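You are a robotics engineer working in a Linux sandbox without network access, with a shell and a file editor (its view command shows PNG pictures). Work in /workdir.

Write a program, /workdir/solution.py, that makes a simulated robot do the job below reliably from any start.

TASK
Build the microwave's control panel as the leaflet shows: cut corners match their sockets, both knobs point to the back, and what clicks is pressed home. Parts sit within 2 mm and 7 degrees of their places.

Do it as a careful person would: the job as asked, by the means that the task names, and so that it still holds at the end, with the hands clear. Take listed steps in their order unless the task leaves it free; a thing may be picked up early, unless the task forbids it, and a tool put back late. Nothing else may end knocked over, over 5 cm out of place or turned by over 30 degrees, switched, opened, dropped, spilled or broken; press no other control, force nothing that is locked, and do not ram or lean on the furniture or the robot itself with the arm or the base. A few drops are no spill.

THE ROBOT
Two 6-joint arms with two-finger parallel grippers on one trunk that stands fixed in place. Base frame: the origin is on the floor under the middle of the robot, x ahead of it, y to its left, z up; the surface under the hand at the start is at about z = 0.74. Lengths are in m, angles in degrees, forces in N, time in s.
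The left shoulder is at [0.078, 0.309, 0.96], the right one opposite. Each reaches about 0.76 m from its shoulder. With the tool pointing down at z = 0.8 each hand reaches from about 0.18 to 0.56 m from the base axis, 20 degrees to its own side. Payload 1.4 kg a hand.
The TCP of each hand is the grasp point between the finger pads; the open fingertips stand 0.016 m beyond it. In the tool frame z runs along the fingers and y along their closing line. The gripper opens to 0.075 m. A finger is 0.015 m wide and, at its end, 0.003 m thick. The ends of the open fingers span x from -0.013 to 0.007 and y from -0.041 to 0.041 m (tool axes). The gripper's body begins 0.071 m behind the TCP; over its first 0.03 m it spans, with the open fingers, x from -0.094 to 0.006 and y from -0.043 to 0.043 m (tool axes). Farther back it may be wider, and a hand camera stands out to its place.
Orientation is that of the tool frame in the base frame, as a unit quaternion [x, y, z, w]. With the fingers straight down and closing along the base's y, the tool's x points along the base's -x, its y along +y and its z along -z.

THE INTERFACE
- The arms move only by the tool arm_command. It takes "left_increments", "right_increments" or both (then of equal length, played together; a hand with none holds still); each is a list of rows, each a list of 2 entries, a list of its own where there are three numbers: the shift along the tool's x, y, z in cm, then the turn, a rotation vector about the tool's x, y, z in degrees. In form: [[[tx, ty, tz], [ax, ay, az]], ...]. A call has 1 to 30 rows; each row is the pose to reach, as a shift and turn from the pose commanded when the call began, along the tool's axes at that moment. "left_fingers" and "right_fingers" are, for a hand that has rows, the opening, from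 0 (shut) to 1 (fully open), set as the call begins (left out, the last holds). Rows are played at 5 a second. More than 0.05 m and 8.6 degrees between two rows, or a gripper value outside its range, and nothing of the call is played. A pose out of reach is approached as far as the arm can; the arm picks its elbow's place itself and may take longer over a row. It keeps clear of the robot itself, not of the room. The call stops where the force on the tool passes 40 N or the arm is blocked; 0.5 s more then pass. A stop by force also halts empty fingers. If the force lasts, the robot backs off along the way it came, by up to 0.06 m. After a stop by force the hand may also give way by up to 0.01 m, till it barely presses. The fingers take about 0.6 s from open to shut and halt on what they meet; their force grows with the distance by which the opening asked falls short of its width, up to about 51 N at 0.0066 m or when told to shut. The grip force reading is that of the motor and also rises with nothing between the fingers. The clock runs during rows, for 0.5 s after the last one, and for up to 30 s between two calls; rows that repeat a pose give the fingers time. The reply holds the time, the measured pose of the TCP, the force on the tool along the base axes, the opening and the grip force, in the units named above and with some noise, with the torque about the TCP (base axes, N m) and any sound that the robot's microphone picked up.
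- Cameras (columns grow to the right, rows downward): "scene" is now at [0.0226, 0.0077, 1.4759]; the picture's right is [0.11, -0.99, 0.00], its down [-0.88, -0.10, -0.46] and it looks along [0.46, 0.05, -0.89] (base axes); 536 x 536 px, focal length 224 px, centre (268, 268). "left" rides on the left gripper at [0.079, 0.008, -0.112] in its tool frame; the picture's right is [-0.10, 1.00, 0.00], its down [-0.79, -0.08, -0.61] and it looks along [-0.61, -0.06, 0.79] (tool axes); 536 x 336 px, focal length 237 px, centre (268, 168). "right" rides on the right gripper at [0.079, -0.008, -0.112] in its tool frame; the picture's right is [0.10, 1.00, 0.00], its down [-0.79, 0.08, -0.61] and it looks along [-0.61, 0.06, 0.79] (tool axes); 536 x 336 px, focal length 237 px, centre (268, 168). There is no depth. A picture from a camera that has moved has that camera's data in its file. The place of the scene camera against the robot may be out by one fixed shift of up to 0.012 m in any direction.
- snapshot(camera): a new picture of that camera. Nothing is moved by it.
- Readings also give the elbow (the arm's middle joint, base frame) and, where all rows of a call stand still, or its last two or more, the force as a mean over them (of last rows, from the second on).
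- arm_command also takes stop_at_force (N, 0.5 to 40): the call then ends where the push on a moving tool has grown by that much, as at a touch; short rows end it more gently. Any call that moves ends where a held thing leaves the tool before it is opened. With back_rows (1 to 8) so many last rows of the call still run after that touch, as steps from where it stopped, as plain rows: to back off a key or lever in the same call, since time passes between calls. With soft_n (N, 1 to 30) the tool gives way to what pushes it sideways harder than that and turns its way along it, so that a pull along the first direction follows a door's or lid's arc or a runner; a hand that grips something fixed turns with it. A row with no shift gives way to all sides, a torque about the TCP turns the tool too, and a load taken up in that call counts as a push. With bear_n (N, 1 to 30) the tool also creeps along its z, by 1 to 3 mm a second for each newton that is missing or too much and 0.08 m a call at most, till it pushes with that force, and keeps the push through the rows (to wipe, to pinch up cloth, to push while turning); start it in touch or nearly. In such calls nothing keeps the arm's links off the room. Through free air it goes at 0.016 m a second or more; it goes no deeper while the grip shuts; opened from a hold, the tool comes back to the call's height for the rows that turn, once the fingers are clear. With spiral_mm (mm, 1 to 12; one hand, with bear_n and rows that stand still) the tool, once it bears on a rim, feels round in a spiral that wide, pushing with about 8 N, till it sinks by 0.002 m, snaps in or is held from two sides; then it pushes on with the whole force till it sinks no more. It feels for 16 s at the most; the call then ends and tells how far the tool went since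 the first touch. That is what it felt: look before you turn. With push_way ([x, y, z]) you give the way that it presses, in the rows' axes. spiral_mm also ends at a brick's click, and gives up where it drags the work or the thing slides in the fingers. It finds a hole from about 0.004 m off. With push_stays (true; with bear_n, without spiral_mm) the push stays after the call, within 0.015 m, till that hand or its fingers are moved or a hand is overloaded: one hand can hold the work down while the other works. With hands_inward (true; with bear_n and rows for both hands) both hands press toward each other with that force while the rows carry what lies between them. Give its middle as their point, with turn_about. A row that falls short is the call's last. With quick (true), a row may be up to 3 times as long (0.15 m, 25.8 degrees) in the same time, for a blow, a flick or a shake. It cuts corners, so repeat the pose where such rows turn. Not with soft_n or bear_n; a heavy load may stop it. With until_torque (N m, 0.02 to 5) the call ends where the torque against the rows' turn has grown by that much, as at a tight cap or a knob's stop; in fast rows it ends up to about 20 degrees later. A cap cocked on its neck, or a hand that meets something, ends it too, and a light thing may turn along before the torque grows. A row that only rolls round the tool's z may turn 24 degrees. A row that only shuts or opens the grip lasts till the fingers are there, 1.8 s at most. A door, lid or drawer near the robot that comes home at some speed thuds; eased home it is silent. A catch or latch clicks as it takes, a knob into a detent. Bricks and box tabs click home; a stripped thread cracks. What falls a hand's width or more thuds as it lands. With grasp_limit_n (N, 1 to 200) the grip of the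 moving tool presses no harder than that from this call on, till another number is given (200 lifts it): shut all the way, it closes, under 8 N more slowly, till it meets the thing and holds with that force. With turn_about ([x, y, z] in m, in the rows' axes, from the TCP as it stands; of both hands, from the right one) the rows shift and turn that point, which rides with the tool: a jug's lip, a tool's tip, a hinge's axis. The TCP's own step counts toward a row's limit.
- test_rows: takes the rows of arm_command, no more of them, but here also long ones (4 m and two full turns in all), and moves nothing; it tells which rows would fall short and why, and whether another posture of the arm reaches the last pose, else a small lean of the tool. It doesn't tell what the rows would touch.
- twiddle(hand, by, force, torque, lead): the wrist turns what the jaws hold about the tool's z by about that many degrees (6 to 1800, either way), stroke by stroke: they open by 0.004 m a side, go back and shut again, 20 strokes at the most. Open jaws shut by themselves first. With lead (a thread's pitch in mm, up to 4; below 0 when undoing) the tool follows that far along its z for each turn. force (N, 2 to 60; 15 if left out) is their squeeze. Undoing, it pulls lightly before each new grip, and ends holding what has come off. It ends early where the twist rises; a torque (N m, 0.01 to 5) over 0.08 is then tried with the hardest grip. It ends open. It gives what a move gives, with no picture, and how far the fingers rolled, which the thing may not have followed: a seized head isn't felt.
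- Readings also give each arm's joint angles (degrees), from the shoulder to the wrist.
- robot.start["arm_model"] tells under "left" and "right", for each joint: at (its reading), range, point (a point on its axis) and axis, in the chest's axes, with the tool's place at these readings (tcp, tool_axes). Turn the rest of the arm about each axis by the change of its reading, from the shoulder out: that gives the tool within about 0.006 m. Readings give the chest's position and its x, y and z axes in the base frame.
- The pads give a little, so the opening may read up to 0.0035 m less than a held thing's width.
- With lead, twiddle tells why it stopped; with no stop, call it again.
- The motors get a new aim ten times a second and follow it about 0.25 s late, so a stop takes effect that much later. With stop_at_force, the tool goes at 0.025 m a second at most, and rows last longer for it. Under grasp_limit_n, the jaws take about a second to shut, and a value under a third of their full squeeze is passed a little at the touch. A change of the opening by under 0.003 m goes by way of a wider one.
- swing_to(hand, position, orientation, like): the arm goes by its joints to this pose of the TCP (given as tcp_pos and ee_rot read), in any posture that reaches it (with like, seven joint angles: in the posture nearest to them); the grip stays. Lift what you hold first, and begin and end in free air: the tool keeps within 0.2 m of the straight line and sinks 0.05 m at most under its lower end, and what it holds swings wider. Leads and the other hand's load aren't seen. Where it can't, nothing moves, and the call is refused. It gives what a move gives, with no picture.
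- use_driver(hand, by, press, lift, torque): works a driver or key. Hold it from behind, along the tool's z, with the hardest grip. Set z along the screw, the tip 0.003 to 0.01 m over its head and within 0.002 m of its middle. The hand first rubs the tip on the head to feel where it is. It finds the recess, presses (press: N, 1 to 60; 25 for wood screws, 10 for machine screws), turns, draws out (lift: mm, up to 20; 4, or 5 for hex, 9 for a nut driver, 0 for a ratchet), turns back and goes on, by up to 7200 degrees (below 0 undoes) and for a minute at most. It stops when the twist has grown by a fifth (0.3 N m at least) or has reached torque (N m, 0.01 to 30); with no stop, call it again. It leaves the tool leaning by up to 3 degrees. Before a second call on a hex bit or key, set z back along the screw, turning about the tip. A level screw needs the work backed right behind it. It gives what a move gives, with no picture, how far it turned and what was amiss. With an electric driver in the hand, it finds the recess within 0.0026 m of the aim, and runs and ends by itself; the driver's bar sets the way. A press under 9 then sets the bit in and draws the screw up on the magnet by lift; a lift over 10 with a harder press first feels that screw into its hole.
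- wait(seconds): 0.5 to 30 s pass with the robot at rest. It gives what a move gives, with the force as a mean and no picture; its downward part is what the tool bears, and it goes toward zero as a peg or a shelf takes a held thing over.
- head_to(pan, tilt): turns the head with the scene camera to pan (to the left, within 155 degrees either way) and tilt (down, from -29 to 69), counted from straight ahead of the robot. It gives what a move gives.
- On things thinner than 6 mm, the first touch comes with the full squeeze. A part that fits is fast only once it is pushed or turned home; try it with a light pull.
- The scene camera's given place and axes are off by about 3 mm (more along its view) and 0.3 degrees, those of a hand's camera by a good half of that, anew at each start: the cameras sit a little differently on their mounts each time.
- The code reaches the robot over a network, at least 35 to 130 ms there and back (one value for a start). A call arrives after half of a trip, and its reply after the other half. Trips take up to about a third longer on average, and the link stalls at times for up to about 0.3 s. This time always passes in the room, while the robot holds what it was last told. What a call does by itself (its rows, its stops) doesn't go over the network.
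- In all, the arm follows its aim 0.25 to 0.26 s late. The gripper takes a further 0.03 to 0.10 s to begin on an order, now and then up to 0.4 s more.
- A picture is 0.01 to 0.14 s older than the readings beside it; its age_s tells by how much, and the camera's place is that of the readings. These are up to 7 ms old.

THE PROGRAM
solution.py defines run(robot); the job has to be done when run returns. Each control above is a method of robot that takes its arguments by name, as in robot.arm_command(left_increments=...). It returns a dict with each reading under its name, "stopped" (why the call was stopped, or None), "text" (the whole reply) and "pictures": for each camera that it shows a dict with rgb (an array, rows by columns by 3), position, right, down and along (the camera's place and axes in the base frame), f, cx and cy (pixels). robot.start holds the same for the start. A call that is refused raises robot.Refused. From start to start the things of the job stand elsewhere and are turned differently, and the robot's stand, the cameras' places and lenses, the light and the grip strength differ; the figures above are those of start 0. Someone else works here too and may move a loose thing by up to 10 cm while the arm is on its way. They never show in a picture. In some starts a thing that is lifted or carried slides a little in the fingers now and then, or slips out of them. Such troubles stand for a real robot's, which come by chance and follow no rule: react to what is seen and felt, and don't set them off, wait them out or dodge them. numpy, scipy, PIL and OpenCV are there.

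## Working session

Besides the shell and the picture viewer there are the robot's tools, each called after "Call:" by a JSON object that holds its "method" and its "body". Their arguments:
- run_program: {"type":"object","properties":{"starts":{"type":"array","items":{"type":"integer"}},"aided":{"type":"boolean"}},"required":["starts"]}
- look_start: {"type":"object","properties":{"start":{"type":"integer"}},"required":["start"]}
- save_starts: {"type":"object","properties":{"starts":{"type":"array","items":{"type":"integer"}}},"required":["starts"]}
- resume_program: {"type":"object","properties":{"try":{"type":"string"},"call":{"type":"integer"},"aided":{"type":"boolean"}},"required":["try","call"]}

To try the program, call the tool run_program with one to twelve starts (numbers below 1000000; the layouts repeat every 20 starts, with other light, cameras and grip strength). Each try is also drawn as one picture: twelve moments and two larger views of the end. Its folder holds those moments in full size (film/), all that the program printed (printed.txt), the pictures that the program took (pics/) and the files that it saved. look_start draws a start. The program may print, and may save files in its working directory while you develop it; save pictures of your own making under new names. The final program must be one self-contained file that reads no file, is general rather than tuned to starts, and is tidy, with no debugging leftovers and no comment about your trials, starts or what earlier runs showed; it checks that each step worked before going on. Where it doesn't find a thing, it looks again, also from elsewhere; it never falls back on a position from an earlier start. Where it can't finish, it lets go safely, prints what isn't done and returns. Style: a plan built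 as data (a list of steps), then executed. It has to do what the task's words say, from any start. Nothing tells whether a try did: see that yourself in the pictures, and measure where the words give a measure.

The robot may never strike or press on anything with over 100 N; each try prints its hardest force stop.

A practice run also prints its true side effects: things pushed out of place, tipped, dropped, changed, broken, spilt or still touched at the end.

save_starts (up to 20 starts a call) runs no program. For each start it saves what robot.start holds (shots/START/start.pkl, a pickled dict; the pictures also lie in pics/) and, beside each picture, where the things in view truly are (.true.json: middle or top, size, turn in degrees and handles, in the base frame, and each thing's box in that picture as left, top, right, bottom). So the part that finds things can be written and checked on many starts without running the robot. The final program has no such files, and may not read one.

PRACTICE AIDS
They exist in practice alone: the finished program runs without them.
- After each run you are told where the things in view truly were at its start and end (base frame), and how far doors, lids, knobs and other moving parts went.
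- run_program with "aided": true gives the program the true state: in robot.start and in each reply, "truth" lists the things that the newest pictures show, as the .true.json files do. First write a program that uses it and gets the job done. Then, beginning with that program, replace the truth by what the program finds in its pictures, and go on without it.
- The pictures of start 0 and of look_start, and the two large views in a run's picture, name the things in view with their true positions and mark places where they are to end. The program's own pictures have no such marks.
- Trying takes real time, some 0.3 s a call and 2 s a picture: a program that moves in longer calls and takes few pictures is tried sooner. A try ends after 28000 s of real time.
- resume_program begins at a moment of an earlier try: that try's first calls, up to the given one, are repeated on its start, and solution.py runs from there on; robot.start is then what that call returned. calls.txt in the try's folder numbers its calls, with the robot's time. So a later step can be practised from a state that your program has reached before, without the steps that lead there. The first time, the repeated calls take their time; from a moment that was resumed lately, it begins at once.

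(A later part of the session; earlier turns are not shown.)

```bash
cd /workdir; cat > final.sh <<'EOF'
#!/bin/bash
# final build: all modules, debug lines stripped
cd /workdir; cat src/[a-w]_*.py | grep -v '#D$' > solution.py; python3 -c "import solution" && wc -l solution.py
EOF
chmod +x final.sh; ./final.sh; python3 -m pyflakes solution.py 2>&1 | head; grep -n "#D\|note(\|keep(" solution.py | head; cat dev/dbg.py
```

```text
2218 solution.py
python3.13: No module named pyflakes
import pickle, time, os
np.set_printoptions(precision=2, suppress=True, linewidth=220)
DBG = dict(calls=0, views=0, truth={}, t0=time.time(), last=[])
def fmt(a):
    if isinstance(a, (float, np.floating)): return f'{a:.2f}'
    if isinstance(a, (list, tuple)): return '[' + ' '.join(fmt(x) for x in a) + ']'
    if isinstance(a, np.ndarray): return '[' + ' '.join(f'{x:.2f}' for x in a.ravel()) + ']'
    return str(a)
def note(*a):
    with open('log.txt', 'a') as f: f.write(f"c{DBG['calls']} v{DBG['views']} " + ' '.join(fmt(x) for x in a) + '\n')
def gist(reply):
    return [l for l in reply['text'].split('\n') if l and not l.startswith(('left_', 'right_', 'chest', 'head')) and 'joints allow' not in l and 'stops so far' not in l]
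def trace_call(arm, reply):
    DBG['calls'] += 1
    if DBG['calls'] > DBG.get('budget', 1300): raise RuntimeError('budget')
    odd = gist(reply)[1:]
    if odd: note('TEXT', odd)
def trace_truth(r):
    DBG['calls'] += 1
    DBG['last'] = r.get('truth') or []
    if 'heard' in r['text']: note('SNAPSHOT TEXT', [l for l in r['text'].split('\n') if 'heard' in l])
    for t in DBG['last']: DBG['truth'][(t['name'], tuple(np.round(t['centre'][:2], 2)))] = t
def trace_view(bench, arm, view):
    DBG['views'] += 1
    ok, png = cv2.imencode('.png', view.rgb.astype('u1'))
    pickle.dump(dict(png=png, f=view.focus, pose=view.pose, side=arm.side, mount=arm.mount, opening=arm.opening, board=bench.board, truth=DBG['last'], anchored=view.anchored,
                     held=None if arm.held is None else (arm.held.kind.name, arm.in_hand), things=[(t.kind.name, bench.place_of(t), t.fitted) for t in bench.things]), open(f"v{DBG['views']:03d}.pkl", 'wb'))
def report(bench):
    for t in bench.things: note('THING', t.kind.name, t.pose[:3, 3], yaw_of(t.pose), t.score, t.distance)
    pickle.dump(list(DBG['truth'].values()), open('truth.pk', 'wb'))
    print(len(bench.things), 'things; missing', [k.name for k in KINDS if sum(t.kind is k for t in bench.things) < 1 + (k is SWITCH)], 'cpu', round(time.process_time()), 'real', round(time.time() - DBG['t0']))
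def state_of(bench):
    arms = [{k: v for k, v in a.__dict__.items() if k not in ('robot', 'reply', 'held', 'sounds')} for a in bench.arms]
    return dict(arms=arms, board=bench.board, board_sigmas=bench.board_sigmas, covariance=bench.covariance, things=[(t.kind.name, t.pose, t.score, t.distance, t.fitted) for t in bench.things],
                held=[None if a.held is None else bench.things.index(a.held) for a in bench.arms], calls=DBG['calls'], views=DBG['views'], extra=getattr(bench, 'extra', None))
def checkpoint(bench):
    pickle.dump(state_of(bench), open(f"ck{DBG['calls']:04d}.pk", 'wb')); note('CHECKPOINT')
def restore(bench, path):
    s = pickle.load(open(path, 'rb')); K = {k.name: k for k in KINDS}
    bench.board, bench.board_sigmas, bench.covariance = s['board'], s['board_sigmas'], s['covariance']
    bench.things = [Thing(K[n], *rest) for n, *rest in s['things']]
    for a, d, h in zip(bench.arms, s['arms'], s['held']): a.__dict__.update(d); a.held = None if h is None else bench.things[h]
    DBG['calls'], DBG['views'] = s['calls'], s['views']
    return s

def resumed(robot, path):
    bench = object.__new__(Bench); bench.robot = robot; bench.rng = np.random.default_rng(0); bench.sounds = []; bench.missed = {}; bench.silent = []
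    bench.arms = [object.__new__(Arm) for _ in range(2)]
    for a in bench.arms: a.robot = robot; a.reply = robot.start; a.load = np.zeros(6); a.sounds = bench.sounds
    restore(bench, '/workdir/runs/' + path)
    for a in bench.arms: a.read(robot.start)
    return bench
def trace_move(arm, before, aims, path, moved, learn):
    with open('moves.pk', 'ab') as f: pickle.dump(dict(side=arm.side, before=before, aims=aims, goal=path[-1], q=arm.q, joints=arm.joints, way=arm.way, moved=moved, learn=learn, call=DBG['calls'], held=arm.held is not None), f)
def truth_at(goal, r=14):
    return [(t['name'][-6:], np.array(t['centre']) * 1000, np.array(t['foot_top_z']) * 1000, t['yaw'], t['tilt']) for t in DBG['last'] if apart(frame(np.array(t['centre']) * 1000), goal) < r]
HOOK = None
```

```bash
cd /workdir; cat src/a_geometry.py src/b_shapes.py src/c_parts.py src/d_kinematics.py
```

```text
"""Builds the microwave's control panel with two arms and their hand cameras.

Lengths are in mm and angles in degrees. The world frame is the base frame, lowered to the table top.
A pose is a 4 x 4 matrix. A part's frame has its origin under the part's middle; on the finished panel
its x runs from left to right and its y points to the back.
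"""
import re
from contextlib import suppress
from dataclasses import dataclass, replace

import cv2
import numpy as np
from scipy.spatial.transform import Rotation

# ---------------------------------------------------------------- geometry

UP = np.array([0.0, 0.0, 1.0])


def rot(vector):
    return Rotation.from_rotvec(np.reshape(vector, (-1, 3)), degrees=True).as_matrix().reshape(np.shape(vector) + (3,))


def turn(axis, angle):
    """Rotations about the x, y or z axis (0, 1, 2); the angle may be an array."""
    angle = np.radians(angle)
    R = np.zeros(np.shape(angle) + (3, 3))
    i, j = (axis + 1) % 3, (axis + 2) % 3
    R[..., axis, axis] = 1
    R[..., i, i] = R[..., j, j] = np.cos(angle)
    R[..., j, i] = np.sin(angle)
    R[..., i, j] = -R[..., j, i]
    return R


def frame(p=(0, 0, 0), R=None, yaw=0.0):
    R = turn(2, yaw) if R is None else R
    T = np.zeros(np.broadcast_shapes(np.shape(p)[:-1], R.shape[:-2]) + (4, 4))
    T[..., :3, :3], T[..., :3, 3], T[..., 3, 3] = R, p, 1
    return T


def inv(T):
    R = np.swapaxes(T[..., :3, :3], -1, -2)
    return frame(-(R @ T[..., :3, 3:])[..., 0], R)


def apply(T, X):
    X = np.asarray(X, float)
    return X @ np.swapaxes(T[..., :3, :3], -1, -2) + (T[..., None, :3, 3] if X.ndim > 1 else T[..., :3, 3])


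def nudge(d):
    """The pose for a shift and a rotation vector."""
    d = np.asarray(d, float)
    return frame(d[..., :3], rot(d[..., 3:]))


def gap(A, B):
    """The shift and rotation vector from pose A to pose B, along A's axes."""
    D = inv(A) @ B
    vector = Rotation.from_matrix(D[..., :3, :3].reshape(-1, 3, 3)).as_rotvec(degrees=True)
    return np.concatenate([D[..., :3, 3], vector.reshape(D.shape[:-2] + (3,))], -1)


def carry_over(T):
    """The matrix that turns a small nudge of the frame T into the same motion as a nudge of its parent frame."""
    R = T[:3, :3]
    return np.block([[R, np.radians(np.cross(T[:3, 3], R.T).T)], [np.zeros((3, 3)), R]])


def raised(T, height):
    return frame(np.multiply.outer(height, UP)) @ T


def yaw_of(T):
    return np.degrees(np.arctan2(T[..., 1, 0], T[..., 0, 0]))


def tilt_of(T):
    return np.degrees(np.arccos(np.clip(T[..., 2, 2], -1, 1)))


def level(T, z=0.0):
    return frame([T[0, 3], T[1, 3], z], yaw=yaw_of(T))


def apart(A, B):
    return np.linalg.norm(A[..., :2, 3] - B[..., :2, 3], axis=-1)


def wrap(angle, period=360.0):
    return (angle + period / 2) % period - period / 2


def unit(v):
    return v / np.maximum(np.linalg.norm(v, axis=-1, keepdims=True), 1e-9)


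def pointing(heading, pitch):
    """Tool axes with the fingers down, the camera looking along the heading and the fingers lifted toward it by the pitch."""
    return turn(2, heading) @ turn(1, 180 - np.asarray(pitch, float))


# ---------------------------------------------------------------- shapes

PAINT = dict(table=(105, 122, 148), board=(35, 125, 55), cream=(205, 195, 175), steel=(140, 138, 130),
             black=(50, 50, 52), white=(215, 212, 205), red=(205, 40, 40), green=(35, 140, 50), pane=(65, 95, 65),
             orange=(205, 120, 35), brown=(115, 70, 45), wood=(160, 110, 70), blue=(45, 95, 175),
             zinc=(150, 143, 115), brass=(150, 125, 50), fascia=(185, 185, 185))
PAINTS = list(PAINT)
RGB = np.array(list(PAINT.values()), float)


def rect(width, depth, cut=0.0, at=(0, 0)):
    x, y = width / 2, depth / 2
    corner = [(x, y - cut), (x - cut, y)] if cut else [(x, y)]
    return np.array([(-x, -y), (x, -y), *corner, (-x, y)]) + at


def span(x0, x1, y0, y1):
    return rect(abs(x1 - x0), abs(y1 - y0), at=((x0 + x1) / 2, (y0 + y1) / 2))


def disc(diameter, at=(0, 0), corners=16):
    angle = np.arange(corners) * 2 * np.pi / corners
    return diameter / 2 * np.c_[np.cos(angle), np.sin(angle)] + at


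def grown(outline, by):
    after = unit(np.roll(outline, -1, 0) - outline)[:, ::-1] * [1, -1]
    before = np.roll(after, 1, 0)
    return outline + by * (before + after) / (1 + (before * after).sum(1))[:, None]


def prism(outline, z0, z1, paint, top=None, T=np.eye(4)):
    """A convex solid: its lower corners, its upper corners and its paint."""
    top = outline if top is None else top
    return apply(T, np.c_[outline, np.full(len(top), z0)]), apply(T, np.c_[top, np.full(len(top), z1)]), paint


def decal(outline, z, paint):
    return prism(outline, z - 0.2, z + 0.05, paint)


def ring(inner, outer, z0, z1, paint):
    return [prism(np.array([outer[i - 1], outer[i], inner[i], inner[i - 1]]), z0, z1, paint) for i in range(len(inner))]


class Shape:
    """Convex solids, with their faces for casting rays and points along their edges for fitting.

    The long edges of a slender shape fit even where it is shifted along its x.
    """

    def __init__(self, solids, step=1.5, slender=False):
        self.slender = slender
        normals, offsets, paints, self.first, points = [], [], [], [], []
        for low, high, paint in solids:
            n = len(low)
            sides = unit(np.cross(np.roll(low, -1, 0) - low, high - low))
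            top = unit(np.cross(high, np.roll(high, -1, 0)).sum(0))
            self.first.append(len(normals))
            normals += [*sides, top, -top]
            offsets += [*(sides * low).sum(1), top @ high[0], -top @ low[0]]
            paints += [PAINTS.index(paint)] * (n + 2)
            for i in range(n if step else 0):
                j = (i + 1) % n
                for a, b, other, rounded in ((low[i], low[j], -top, 0), (high[i], high[j], top, 0), (low[j], high[j], sides[j], n > 12)):
                    count = int(np.linalg.norm(b - a) / step + 0.61)
                    points += [np.r_[a + (b - a) * (k + 0.5) / count, unit(b - a), sides[i], other, rounded] for k in range(count)]
        self.solids, self.normals, self.offsets, self.paints = solids, np.array(normals), np.array(offsets), np.array(paints)
        self.points, self.tangents, self.face_a, self.face_b, rounded = np.hsplit(np.reshape(points, (-1, 13)), [3, 6, 9, 12])
        self.rounded = rounded[:, 0] > 0
        self.corners = np.vstack([np.vstack(solid[:2]) for solid in solids])

    def cast(self, T, rays):
        """Depth and face at which a camera's rays meet the shape, posed at T before it (inf and -1 for a miss)."""
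        slope = (self.normals @ T[:3, :3].T).astype('f4') @ rays.T.astype('f4')
        slope[slope == 0] = 1e-9
        meet = (self.offsets - self.normals @ inv(T)[:3, 3]).astype('f4')[:, None] / slope
        enter = np.where(slope < 0, meet, np.float32(-1e9))
        near = np.maximum.reduceat(enter, self.first)
        far = np.minimum.reduceat(np.where(slope > 0, meet, np.float32(1e9)), self.first)
        depth = np.where((near < far) & (near > 0), near, np.inf).min(0)
        return depth, np.where(np.isfinite(depth), (enter == depth).argmax(0), -1)


# ---------------------------------------------------------------- the parts, the board and the hand


@dataclass
class Grip:
    """Where the fingers take a part: along its x, at which heading, how wide, with their tips how high, and how much wider they may open.

    Some grips only serve to move the part on the table; these may stop short of its middle.
    """
    x: float
    heading: float
    width: float
    tip: float
    room: float = 20.0
    seats: bool = True
    short: float = 0.0


@dataclass(eq=False)
class Kind:
    """A sort of part. It looks the same when turned by its period, and the sides that the fingers hold end at its top.

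    Its weight is given in N where it bends the arm.
    """
    name: str
    colour: str
    shape: Shape
    period: float
    top: float
    grips: list
    weight: float = 0.0

    def __post_init__(self):
        self.size = np.ptp(self.shape.corners, axis=0)
        self.round = any(grip.heading % 90 for grip in self.grips)


def box_grips(width, depth, tip):
    return [Grip(0, heading, width if heading % 180 else depth, tip) for heading in (-90, 0, 90, 180)]


def round_grips(diameter, tip):
    return [Grip(0, heading, diameter, tip) for heading in range(-150, 181, 30)]


def shafted(outline, paint):
    return Shape([prism(outline, 0, 15.9, paint), prism(disc(11.3), 15.9, 17.7, 'brass'), prism(disc(5.6), 15.9, 33.7, 'steel')])


def capped(base, shoulder, cap, height, paint, marks=()):
    return Shape([prism(base, 0, shoulder, paint), prism(cap, shoulder, height - 1.5, paint),
                  prism(cap, height - 1.5, height, paint, grown(cap, -1.5)), *marks])


def knob(diameter):
    pointer = span(-1, 1, 0.13 * diameter, 0.45 * diameter)
    return Shape([prism(disc(diameter - 0.3, corners=32), 0, 16.9, 'white'), decal(pointer, 17.3, 'black')])


def fascia():
    def block(x0, x1, y0, y1, z0=13.2):
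        return prism(span(x0, x1, y0, y1), z0, 16, 'fascia')

    solids, x = [block(-160, 160, -29.1, -27, 0), block(-160, 160, 27, 29.1, 0)], -160
    for at, width, depth in ((-114, 43.6, 19.7), (-44, 8, 8), (14, 8, 8), (74, 14.8, 20.7), (98, 14.8, 20.7), (126, 19.7, 27.8)):
        left, right = at - width / 2, at + width / 2
        solids += [block(x, left, -27, 27), block(left, right, depth / 2, 27), block(left, right, -27, -depth / 2)]
        x = right
    return Shape(solids + [block(x, 160, -27, 27)], 2.5, slender=True)


def fuse():
    lying = frame([0, 0, 3], turn(0, 90))
    return Shape([prism(disc(6), -10, 10, 'white', T=lying), prism(disc(6.2), 10, 16, 'steel', T=lying),
                  prism(disc(6.2), -16, -10, 'steel', T=lying)], 1.0)


def board():
    solids = [prism(rect(329.1, 67.3), -BOARD_TOP, -1.4, 'black'), prism(rect(319.2, 57.5), -1.4, 0, 'board')]
    for x, outline in ((-114, rect(50, 28, 7)), (-74, rect(16, 22, 5)), (-44, rect(30, 34, 8)), (14, rect(42, 42, 10)),
                       (50, disc(16)), (74, rect(12, 20)), (98, rect(12, 20)), (126, rect(24, 34))):
        solids += ring(grown(outline, 0.67) + (x, 0), grown(outline, 2.6) + (x, 0), 0, RIM, 'cream')
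    for x in POSTS[:, 0]:
        solids += [prism(disc(11.1, (x, 0)), 0, 7.5, 'cream'), prism(disc(6, (x, 0)), 7.5, 18, 'cream')]
    return Shape(solids, 2.5)


def fingers(opening, step=0.0):
    solids = []
    for side in (-1, 1):
        tip, middle, root = (span(x0, x1, side * (opening / 2 + y0), side * (opening / 2 + y1))
                             for x0, x1, y0, y1 in ((-7, 4.6, 0.4, 3.3), (-25.6, 6.9, -0.4, 6.9), (-73, 7.3, 6.2, 22.3)))
        solids += [prism(middle, -14, 16, 'black', tip), prism(root, -52, -14, 'black', middle)]
    return Shape(solids, step)


def palm(opening):
    half = opening / 2
    return Shape([prism(span(-100, 9, -max(48, half + 24), max(48, half + 24)), -110, -60, 'black')]
                 + [prism(span(-80, 8, side * (half + 4), side * (half + 24)), -60, -52, 'black') for side in (-1, 1)], 0)


BOARD_TOP, RIM, GROOVE = 16.6, 4.75, 12.0
POSTS = np.array([(-151.0, 0, 0), (151.0, 0, 0)])
BOARD = board()
CLIPS = Shape([prism(span(-22.5, -13.5, side * 9.5, side * 15.5), 0, 11, 'steel') for side in (-1, 1)], 0)
BOLT_TABS = Shape([prism(rect(376, 26), -BOARD_TOP, -8, 'black')], 0)
ELBOW_ROOM = Shape([decal(span(-40, 190, -75, 75), 0.01, 'table')], 0)
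STRIPES = [decal(rect(11, 1.5, at=(0, y)), 30.5, 'white') for y in (-4, 0, 4)]

FUSE = Kind('fuse', 'white', fuse(), 180, 6, [Grip(0, heading, 32, 0.8, seats=False) for heading in (0, 180)]
            + [Grip(0, heading, 6, 0.5) for heading in (-90, 90)])
BLOCK = Kind('grooved block', 'warm', Shape([prism(rect(40, 16), 0, 14, 'wood')]), 180, 14, [])
BUZZER = Kind('buzzer', 'dark', Shape([prism(disc(15.7, corners=24), 0, 12.9, 'black'), decal(disc(3, corners=8), 12.9, 'steel')], 1.0),
              30, 13, round_grips(16, 6.5))
RELAY = Kind('relay', 'warm', Shape([prism(rect(16, 22, 5.1), 0, 16.1, 'orange')], 1.0), 360, 16, box_grips(16, 22, 7.5))
DISPLAY = Kind('display module', 'blue', Shape([prism(rect(49.7, 27.7, 7), 0, 16.7, 'blue'), decal(rect(38, 16), 16.7, 'black')]),
               360, 17, box_grips(50, 28, 7.5))
TIMER = Kind('timer', 'warm', shafted(rect(42, 42, 10), 'zinc'), 360, 16, box_grips(42, 42, 7.5))
SELECTOR = Kind('selector', 'warm', shafted(rect(30, 34, 8), 'brown'), 360, 16, box_grips(30, 34, 7.5))
SWITCH = Kind('microswitch', 'dark', Shape([prism(rect(11.9, 19.9), 0, 13.1, 'black'), prism(rect(4, 6), 13.1, 15.5, 'white')], 1.0),
              180, 13, box_grips(12, 20, 6.5))
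PLUNGER = Kind('door plunger', 'dark', capped(rect(24, 34), 17.6, rect(18.7, 26.7), 30.5, 'black', STRIPES), 180, 18, box_grips(24, 34, 8))
START_KEY, STOP_KEY = (Kind(f'{name} keycap', paint, capped(rect(16.8, 24.8), 8.3, rect(13.5, 19.6), 21.6, paint), 180, 21,
                            box_grips(13.7, 19.8, 12)) for name, paint in (('start', 'green'), ('stop', 'red')))
FASCIA = Kind('fascia', 'white', fascia(), 360, 16, [Grip(x, heading, 58, 5) for x in (-30, 0, 30) for heading in (0, 180)]
              + [Grip(x, heading, width, 9.5, 11, False) for x, width in ((98.8, 34.8), (-147.9, 24.2), (147.9, 24.2)) for heading in (-90, 90)], 1.2)
BEZEL = Kind('bezel', 'dark', Shape(ring(rect(42.8, 18.3), rect(51.8, 27.8), 3.1, 11.2, 'black') + [prism(rect(42.8, 18.3), 0, 3.4, 'pane')]),
             180, 11, box_grips(52, 28, 4.8))
SMALL_KNOB = Kind('small knob', 'white', knob(28), 360, 17, round_grips(28, 5))
LARGE_KNOB = Kind('large knob', 'white', knob(38), 360, 17, round_grips(38, 5))
KNOBS, KEYS = (SMALL_KNOB, LARGE_KNOB), (START_KEY, STOP_KEY)
PANEL = Shape(BOARD.solids[:2] + [(low + 7.5 * UP, high + 7.5 * UP, paint) for low, high, paint in FASCIA.shape.solids], 2.5)
KINDS = (FUSE, BLOCK, BUZZER, RELAY, DISPLAY, TIMER, SELECTOR, SWITCH, PLUNGER, START_KEY, STOP_KEY, FASCIA, BEZEL, SMALL_KNOB, LARGE_KNOB)


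@dataclass(eq=False)
class Thing:
    """A part in the world, with how well and from how far it was last seen, and the holds that were tried on it.

    It is askew if it does not stand flat on the table.
    """
    kind: Kind
    pose: np.ndarray
    score: float = 1.0
    distance: float = 0.0
    fitted: bool = False
    askew: bool = False
    tried: tuple = ()


# ---------------------------------------------------------------- kinematics

SHOULDER_OUT, UPPER_ARM, FOREARM, FOREARM_BEND, WRIST_LINK = 20.0, 264.0, 252.2, 13.76, 74.0
WRIST_TO_TCP = np.array([44.0, 0.0, 166.3])
JOINT_LOW = np.array([-140.0, -85.0, 31.0, -86.0, -86.0, -116.0])
JOINT_HIGH = np.array([140.0, 116.0, 172.0, 86.0, 86.0, 116.0])


def forward(q):
    """The tool pose, from the point where the arm's first axis passes the shoulder's height."""
    q = np.asarray(q, float)
    upper, fore, wrist = q[..., 1], q[..., 1] + q[..., 2] - FOREARM_BEND, q[..., 1:4].sum(-1)
    p = UPPER_ARM * turn(1, upper)[..., 2] + FOREARM * turn(1, fore)[..., 2] + WRIST_LINK * turn(1, wrist)[..., 2]
    R = turn(1, wrist) @ turn(0, q[..., 4]) @ turn(2, q[..., 5])
    return frame(yaw=q[..., 0]) @ frame(p + [SHOULDER_OUT, 0, 0] + R @ WRIST_TO_TCP, R)


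def inverse(T, straightest=FOREARM_BEND):
    """The joint angles for tool poses. The arm stops short where its elbow would have to be straighter than allowed."""
    centre = T[..., :3, 3] - T[..., :3, :3] @ WRIST_TO_TCP
    azimuth = np.degrees(np.arctan2(centre[..., 1], centre[..., 0]))
    R = turn(2, -azimuth) @ T[..., :3, :3]
    wrist = np.arctan2(R[..., 0, 2], R[..., 2, 2]) % (2 * np.pi)
    out = np.hypot(centre[..., 0], centre[..., 1]) - SHOULDER_OUT - WRIST_LINK * np.sin(wrist)
    up = centre[..., 2] - WRIST_LINK * np.cos(wrist)
    cosine = (out ** 2 + up ** 2 - UPPER_ARM ** 2 - FOREARM ** 2) / (2 * UPPER_ARM * FOREARM)
    bend = np.maximum(np.arccos(np.clip(cosine, -1, 1)), np.radians(straightest - FOREARM_BEND))
    upper = np.arctan2(out, up) - np.arctan2(FOREARM * np.sin(bend), UPPER_ARM + FOREARM * np.cos(bend))
    elbow = bend + np.radians(FOREARM_BEND)
    side, roll = -np.arcsin(np.clip(R[..., 1, 2], -1, 1)), np.arctan2(R[..., 1, 0], R[..., 1, 1])
    return np.degrees(np.stack([np.radians(azimuth), upper, elbow, wrist - upper - elbow, side, roll], -1))


def jacobian(q):
    """Shift and turn of the tool along the base's axes for a degree of each joint."""
    T = forward(q)
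    local = gap(T, forward(q + 0.01 * np.eye(6))) * 100
    return np.vstack([T[:3, :3] @ local[:, :3].T, T[:3, :3] @ local[:, 3:].T])
```

Call:
{"method": "run_program", "body": {"starts": [112,113,114,115,116,117,118,119]}}

```text
start 112: the program ran to its end; ended at 1189 s after 919 calls; force stops 0; side effects: none; picture: runs/041_start112/film.png
truly, at the start (base frame, m): power selector middle [0.654, 0.36, 0.758], turned -29.0 degrees; clockwork timer middle [0.65, 0.296, 0.758], turned -98.0 degrees; stop keycap middle [0.405, -0.279, 0.751], turned -68.0 degrees; start keycap middle [0.548, -0.208, 0.751], turned -116.0 degrees; door plunger middle [0.28, -0.031, 0.756], turned 99.0 degrees; display module middle [0.36, 0.419, 0.749], turned 68.0 degrees; relay middle [0.464, 0.5, 0.748], turned 169.0 degrees; line fuse middle [0.369, 0.348, 0.755], turned -75.0 degrees; microswitch middle [0.318, 0.15, 0.748], turned 78.0 degrees; microswitch middle [0.26, 0.025, 0.748], turned -102.0 degrees; fascia middle [0.624, 0.06, 0.748], turned -78.0 degrees; display bezel middle [0.385, 0.15, 0.746], turned -171.0 degrees; small knob middle [0.334, -0.082, 0.749], turned -130.0 degrees; large knob middle [0.605, -0.168, 0.749], turned -13.0 degrees; grooved block middle [0.369, 0.348, 0.747], turned -75.0 degrees
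truly, at the end (base frame, m): clockwork timer middle [0.505, 0.066, 0.774], turned -90.0 degrees; door plunger middle [0.505, -0.046, 0.772], turned 90.0 degrees; fascia middle [0.505, 0.08, 0.772], turned -90.0 degrees; display bezel middle [0.505, 0.194, 0.783], turned 90.0 degrees; small knob middle [0.505, 0.124, 0.79], turned -89.0 degrees; large knob middle [0.505, 0.066, 0.79], turned -90.0 degrees; grooved block middle [0.369, 0.348, 0.747], turned -75.0 degrees
Taking up the timer again: the buzzer does not sit right.
Taking up the start keycap again: the right arm does not reach there.
The panel is built.

start 113: the program ran to its end; ended at 1016 s after 796 calls; force stops 0; side effects: none; picture: runs/041_start113/film.png
truly, at the start (base frame, m): power selector middle [0.384, 0.114, 0.758], turned 130.0 degrees; clockwork timer middle [0.385, 0.225, 0.758], turned -128.0 degrees; stop keycap middle [0.28, -0.016, 0.751], turned 110.0 degrees; start keycap middle [0.558, -0.123, 0.751], turned -144.0 degrees; door plunger middle [0.552, -0.222, 0.756], turned 9.0 degrees; display module middle [0.541, 0.385, 0.749], turned -133.0 degrees; relay middle [0.492, 0.499, 0.748], turned -80.0 degrees; buzzer middle [0.223, 0.34, 0.747], turned 138.0 degrees; line fuse middle [0.533, 0.315, 0.755], turned -70.0 degrees; microswitch middle [0.43, -0.278, 0.748], turned 10.0 degrees; microswitch middle [0.276, -0.228, 0.748], turned 146.0 degrees; fascia middle [0.599, 0.072, 0.748], turned -94.0 degrees; display bezel middle [0.496, -0.399, 0.746], turned -93.0 degrees; small knob middle [0.475, -0.3, 0.749], turned -150.0 degrees; large knob middle [0.565, -0.343, 0.749], turned 85.0 degrees; grooved block middle [0.533, 0.315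, 0.747], turned -70.0 degrees
truly, at the end (base frame, m): power selector middle [0.505, 0.124, 0.774], turned -90.0 degrees; clockwork timer middle [0.505, 0.066, 0.774], turned -90.0 degrees; stop keycap middle [0.505, 0.006, 0.777], turned 90.0 degrees; start keycap middle [0.505, -0.018, 0.777], turned -91.0 degrees; door plunger middle [0.505, -0.046, 0.772], turned -90.0 degrees; display module middle [0.505, 0.194, 0.765], turned -91.0 degrees; fascia middle [0.505, 0.08, 0.772], turned -90.0 degrees; display bezel middle [0.505, 0.194, 0.783], turned -90.0 degrees; small knob middle [0.505, 0.124, 0.79], turned -92.0 degrees; large knob middle [0.505, 0.066, 0.79], turned -88.0 degrees; grooved block middle [0.532, 0.315, 0.747], turned -70.0 degrees
The panel is built.

start 114: the program ran to its end; ended at 1169 s after 912 calls; force stops 0; side effects: none; picture: runs/041_start114/film.png
truly, at the start (base frame, m): power selector middle [0.276, 0.195, 0.758], turned 127.0 degrees; clockwork timer middle [0.692, 0.434, 0.758], turned 170.0 degrees; stop keycap middle [0.519, -0.166, 0.751], turned 131.0 degrees; start keycap middle [0.391, -0.056, 0.751], turned 125.0 degrees; door plunger middle [0.485, -0.104, 0.756], turned -73.0 degrees; display module middle [0.289, 0.441, 0.749], turned -62.0 degrees; relay middle [0.726, 0.365, 0.748], turned -68.0 degrees; buzzer middle [0.394, 0.128, 0.747], turned 172.0 degrees; line fuse middle [0.475, 0.466, 0.755], turned -96.0 degrees; microswitch middle [0.261, -0.211, 0.748], turned 29.0 degrees; microswitch middle [0.614, -0.142, 0.748], turned 164.0 degrees; fascia middle [0.43, 0.349, 0.748], turned -176.0 degrees; display bezel middle [0.407, 0.075, 0.746], turned -15.0 degrees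; small knob middle [0.23, 0.066, 0.749], turned -28.0 degrees; large knob middle [0.334, 0.002, 0.749], turned -172.0 degrees; grooved block middle [0.475, 0.466, 0.747], turned -96.0 degrees
truly, at the end (base frame, m): stop keycap middle [0.505, 0.056, 0.777], turned -90.0 degrees; start keycap middle [0.505, 0.032, 0.777], turned 90.0 degrees; door plunger middle [0.505, 0.004, 0.772], turned -90.0 degrees; fascia middle [0.505, 0.13, 0.772], turned -90.0 degrees; display bezel middle [0.505, 0.244, 0.783], turned -90.0 degrees; small knob middle [0.505, 0.174, 0.79], turned -88.0 degrees; large knob middle [0.505, 0.116, 0.79], turned -90.0 degrees; grooved block middle [0.475, 0.466, 0.747], turned -96.0 degrees
Taking up the relay again: the relay lies another way round.
Taking up the relay again: the relay lies another way round.
Taking up the small knob again: the small knob does not go in.
The panel is built.

start 115: the program ran to its end; ended at 1010 s after 771 calls; force stops 0; side effects: none; picture: runs/041_start115/film.png
truly, at the start (base frame, m): power selector middle [0.723, 0.305, 0.758], turned 105.0 degrees; clockwork timer middle [0.573, 0.189, 0.758], turned 69.0 degrees; stop keycap middle [0.429, -0.347, 0.751], turned -134.0 degrees; door plunger middle [0.412, -0.044, 0.756], turned -69.0 degrees; display module middle [0.435, 0.114, 0.749], turned -65.0 degrees; relay middle [0.48, 0.0, 0.748], turned 72.0 degrees; buzzer middle [0.385, 0.146, 0.747], turned -166.0 degrees; line fuse middle [0.446, 0.266, 0.755], turned -56.0 degrees; microswitch middle [0.467, -0.186, 0.748], turned 177.0 degrees; microswitch middle [0.603, -0.204, 0.748], turned -143.0 degrees; fascia middle [0.709, -0.046, 0.748], turned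 -102.0 degrees; display bezel middle [0.471, -0.055, 0.746], turned 84.0 degrees; large knob middle [0.501, -0.317, 0.749], turned -26.0 degrees; grooved block middle [0.446, 0.266, 0.747], turned -56.0 degrees
truly, at the end (base frame, m): power selector middle [0.723, 0.305, 0.758], turned 105.0 degrees; clockwork timer middle [0.573, 0.189, 0.758], turned 69.0 degrees; stop keycap middle [0.429, -0.347, 0.751], turned -134.0 degrees; start keycap middle [0.588, -0.396, 0.751], turned 122.0 degrees; door plunger middle [0.412, -0.044, 0.756], turned -69.0 degrees; display module middle [0.435, 0.114, 0.749], turned -65.0 degrees; relay middle [0.48, 0.0, 0.748], turned 72.0 degrees; buzzer middle [0.557, -0.12, 0.766], turned 79.0 degrees; line fuse middle [0.555, -0.052, 0.765], turned 90.0 degrees; microswitch middle [0.467, -0.186, 0.748], turned 177.0 degrees; microswitch middle [0.603, -0.204, 0.748], turned -143.0 degrees; fascia middle [0.709, -0.046, 0.748], turned -102.0 degrees; display bezel middle [0.471, -0.055, 0.746], turned 84.0 degrees; small knob middle [0.602, -0.325, 0.749], turned -85.0 degrees; large knob middle [0.501, -0.317, 0.749], turned -26.0 degrees; grooved block middle [0.446, 0.266, 0.747], turned -56.0 degrees
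Taking up the buzzer again: the right arm was stopped: stopped in row 13 (right hand): the held thing left the tool; the commanded pose is now the measured one.
Taking up the buzzer again: the buzzer is nowhere to be seen.
Taking up the buzzer again: the buzzer is nowhere to be seen.
Taking up the buzzer again: the buzzer is nowhere to be seen.
Taking up the buzzer again: the buzzer is nowhere to be seen.
Taking up the buzzer again: the buzzer is nowhere to be seen.
Taking up the buzzer again: the buzzer is nowhere to be seen.
Giving up: the buzzer could not be fitted.
Not done: the buzzer is not fitted; the relay is not fitted; the display module is not fitted; the timer is not fitted; the selector is not fitted; the microswitch is not fitted; the microswitch is not fitted; the door plunger is not fitted; the start keycap is not fitted; the stop keycap is not fitted; the fascia is not fitted; the bezel is not fitted; the small knob is not fitted; the large knob is not fitted.

start 116: the program ran to its end; ended at 1165 s after 900 calls; force stops 0; side effects: none; picture: runs/041_start116/film.png
truly, at the start (base frame, m): power selector middle [0.41, -0.072, 0.758], turned -161.0 degrees; clockwork timer middle [0.617, 0.231, 0.758], turned 46.0 degrees; stop keycap middle [0.267, -0.358, 0.751], turned 10.0 degrees; start keycap middle [0.628, -0.348, 0.751], turned -94.0 degrees; door plunger middle [0.564, -0.347, 0.756], turned 87.0 degrees; display module middle [0.524, 0.18, 0.749], turned -176.0 degrees; relay middle [0.418, -0.207, 0.748], turned -87.0 degrees; buzzer middle [0.338, 0.061, 0.747], turned 93.0 degrees; line fuse middle [0.326, 0.11, 0.755], turned -66.0 degrees; microswitch middle [0.578, 0.02, 0.748], turned 179.0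 degrees; microswitch middle [0.707, -0.315, 0.748], turned 135.0 degrees; fascia middle [0.675, -0.111, 0.748], turned 92.0 degrees; display bezel middle [0.608, -0.535, 0.746], turned 44.0 degrees; small knob middle [0.382, -0.156, 0.749], turned 23.0 degrees; grooved block middle [0.326, 0.11, 0.747], turned -66.0 degrees
truly, at the end (base frame, m): power selector middle [0.505, -0.026, 0.774], turned -90.0 degrees; clockwork timer middle [0.505, -0.084, 0.774], turned -90.0 degrees; stop keycap middle [0.505, -0.144, 0.777], turned 90.0 degrees; start keycap middle [0.505, -0.168, 0.777], turned -90.0 degrees; door plunger middle [0.505, -0.196, 0.772], turned -90.0 degrees; buzzer middle [0.505, -0.12, 0.763], turned 7.0 degrees; line fuse middle [0.505, -0.052, 0.765], turned 90.0 degrees; microswitch middle [0.505, -0.168, 0.764], turned -90.0 degrees; fascia middle [0.505, -0.07, 0.772], turned -90.0 degrees; display bezel middle [0.505, 0.044, 0.783], turned 90.0 degrees; small knob middle [0.505, -0.026, 0.79], turned -91.0 degrees; large knob middle [0.505, -0.084, 0.79], turned -90.0 degrees
Taking up the timer again: the timer is not where it was.
The panel is built.

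start 117: the program ran to its end; ended at 1018 s after 790 calls; force stops 0; side effects: none; picture: runs/041_start117/film.png
truly, at the start (base frame, m): power selector middle [0.375, 0.084, 0.758], turned -132.0 degrees; clockwork timer middle [0.368, 0.013, 0.758], turned -47.0 degrees; stop keycap middle [0.425, -0.274, 0.751], turned -88.0 degrees; start keycap middle [0.597, -0.304, 0.751], turned -47.0 degrees; door plunger middle [0.579, -0.423, 0.756], turned 39.0 degrees; display module middle [0.211, 0.137, 0.749], turned -44.0 degrees; relay middle [0.389, 0.413, 0.748], turned 60.0 degrees; buzzer middle [0.596, 0.428, 0.747], turned -13.0 degrees; fascia middle [0.597, -0.101, 0.748], turned -87.0 degrees; display bezel middle [0.374, -0.119, 0.746], turned 67.0 degrees; small knob middle [0.556, -0.365, 0.749], turned -8.0 degrees; large knob middle [0.446, -0.043, 0.749], turned 166.0 degrees; grooved block middle [0.522, 0.32, 0.747], turned -51.0 degrees
truly, at the end (base frame, m): power selector middle [0.505, 0.024, 0.774], turned -90.0 degrees; clockwork timer middle [0.505, -0.034, 0.774], turned -90.0 degrees; stop keycap middle [0.505, -0.094, 0.777], turned -90.0 degrees; start keycap middle [0.505, -0.118, 0.777], turned 90.0 degrees; door plunger middle [0.505, -0.146, 0.772], turned 90.0 degrees; display module middle [0.505, 0.094, 0.765], turned -89.0 degrees; fascia middle [0.505, -0.02, 0.772], turned -90.0 degrees; display bezel middle [0.505, 0.094, 0.783], turned 91.0 degrees; small knob middle [0.505, 0.024, 0.79], turned -93.0 degrees; large knob middle [0.505, -0.034, 0.79], turned -93.0 degrees; grooved block middle [0.523, 0.322, 0.747], turned -49.0 degrees
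The panel is built.

start 118: the program ran to its end; ended at 1188 s after 885 calls; force stops 0; side effects: none; picture: runs/041_start118/film.png
truly, at the start (base frame, m): power selector middle [0.48, 0.47, 0.758], turned 130.0 degrees; clockwork timer middle [0.564, 0.352, 0.758], turned 108.0 degrees; stop keycap middle [0.484, -0.167, 0.751], turned 156.0 degrees; start keycap middle [0.382, -0.138, 0.751], turned -7.0 degrees; door plunger middle [0.363, -0.027, 0.756], turned -145.0 degrees; display module middle [0.391, 0.097, 0.749], turned 86.0 degrees; relay middle [0.33, 0.275, 0.748], turned 82.0 degrees; buzzer middle [0.416, 0.17, 0.747], turned 18.0 degrees; line fuse middle [0.42, 0.381, 0.755], turned -50.0 degrees; microswitch middle [0.671, 0.029, 0.748], turned 11.0 degrees; microswitch middle [0.321, -0.284, 0.748], turned 159.0 degrees; fascia middle [0.611, 0.071, 0.748], turned -88.0 degrees; display bezel middle [0.412, -0.21, 0.746], turned 169.0 degrees; small knob middle [0.432, -0.135, 0.749], turned -5.0 degrees; large knob middle [0.573, -0.19, 0.749], turned -156.0 degrees; grooved block middle [0.42, 0.381, 0.747], turned -50.0 degrees
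truly, at the end (base frame, m): clockwork timer middle [0.505, 0.066, 0.774], turned -90.0 degrees; stop keycap middle [0.505, 0.006, 0.777], turned -90.0 degrees; start keycap middle [0.505, -0.018, 0.777], turned 89.0 degrees; door plunger middle [0.505, -0.046, 0.772], turned -90.0 degrees; fascia middle [0.505, 0.08, 0.772], turned -90.0 degrees; display bezel middle [0.505, 0.194, 0.783], turned 90.0 degrees; small knob middle [0.505, 0.124, 0.79], turned -91.0 degrees; large knob middle [0.505, 0.066, 0.79], turned -89.0 degrees; grooved block middle [0.42, 0.381, 0.747], turned -50.0 degrees
Taking up the microswitch again: the right arm does not reach there.
Taking up the microswitch again: the microswitch is not where it was.
The panel is built.

start 119: the program ran to its end; ended at 247 s after 179 calls; force stops 0; side effects: none; picture: runs/041_start119/film.png
truly, at the start (base frame, m): power selector middle [0.546, 0.329, 0.758], turned -46.0 degrees; clockwork timer middle [0.414, 0.081, 0.758], turned -140.0 degrees; stop keycap middle [0.409, -0.344, 0.751], turned -97.0 degrees; start keycap middle [0.503, -0.305, 0.751], turned 81.0 degrees; door plunger middle [0.744, -0.329, 0.756], turned -62.0 degrees; display module middle [0.764, 0.272, 0.749], turned 111.0 degrees; relay middle [0.525, 0.426, 0.748], turned 30.0 degrees; buzzer middle [0.397, 0.375, 0.747], turned 124.0 degrees; line fuse middle [0.4, 0.226, 0.755], turned -120.0 degrees; microswitch middle [0.449, -0.137, 0.748], turned 173.0 degrees; microswitch middle [0.634, -0.373, 0.748], turned -159.0 degrees; fascia middle [0.645, -0.062, 0.748], turned -94.0 degrees; display bezel middle [0.417, -0.195, 0.746], turned -46.0 degrees; small knob middle [0.395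, -0.477, 0.749], turned 103.0 degrees; large knob middle [0.464, -0.028, 0.749], turned 154.0 degrees; grooved block middle [0.4, 0.226, 0.747], turned -120.0 degrees
truly, at the end (base frame, m): power selector middle [0.546, 0.329, 0.758], turned -46.0 degrees; clockwork timer middle [0.414, 0.081, 0.758], turned -140.0 degrees; stop keycap middle [0.409, -0.344, 0.751], turned -97.0 degrees; start keycap middle [0.503, -0.305, 0.751], turned 81.0 degrees; door plunger middle [0.744, -0.329, 0.756], turned -62.0 degrees; display module middle [0.764, 0.272, 0.749], turned 111.0 degrees; relay middle [0.525, 0.426, 0.748], turned 30.0 degrees; buzzer middle [0.397, 0.375, 0.747], turned 124.0 degrees; line fuse middle [0.424, 0.216, 0.751], turned -136.0 degrees; microswitch middle [0.449, -0.137, 0.748], turned 173.0 degrees; microswitch middle [0.634, -0.373, 0.748], turned -159.0 degrees; fascia middle [0.645, -0.062, 0.748], turned -94.0 degrees; display bezel middle [0.417, -0.195, 0.746], turned -46.0 degrees; small knob middle [0.395, -0.477, 0.749], turned 103.0 degrees; large knob middle [0.464, -0.028, 0.749], turned 154.0 degrees; grooved block middle [0.413, 0.227, 0.747], turned -132.0 degrees
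Taking up the fuse again: the fingers missed the fuse.
Taking up the fuse again: the fuse is not where it was.
Taking up the fuse again: the fuse is not where it was.
Taking up the fuse again: the fuse is not where it was.
Taking up the fuse again: the fuse is not where it was.
Taking up the fuse again: no hand can take the fuse.
Taking up the fuse again: no hand can take the fuse.
Giving up: the fuse could not be fitted.
Not done: the fuse is not fitted; the buzzer is not fitted; the relay is not fitted; the display module is not fitted; the timer is not fitted; the selector is not fitted; the microswitch is not fitted; the microswitch is not fitted; the door plunger is not fitted; the start keycap is not fitted; the stop keycap is not fitted; the fascia is not fitted; the bezel is not fitted; the small knob is not fitted; the large knob is not fitted.
```

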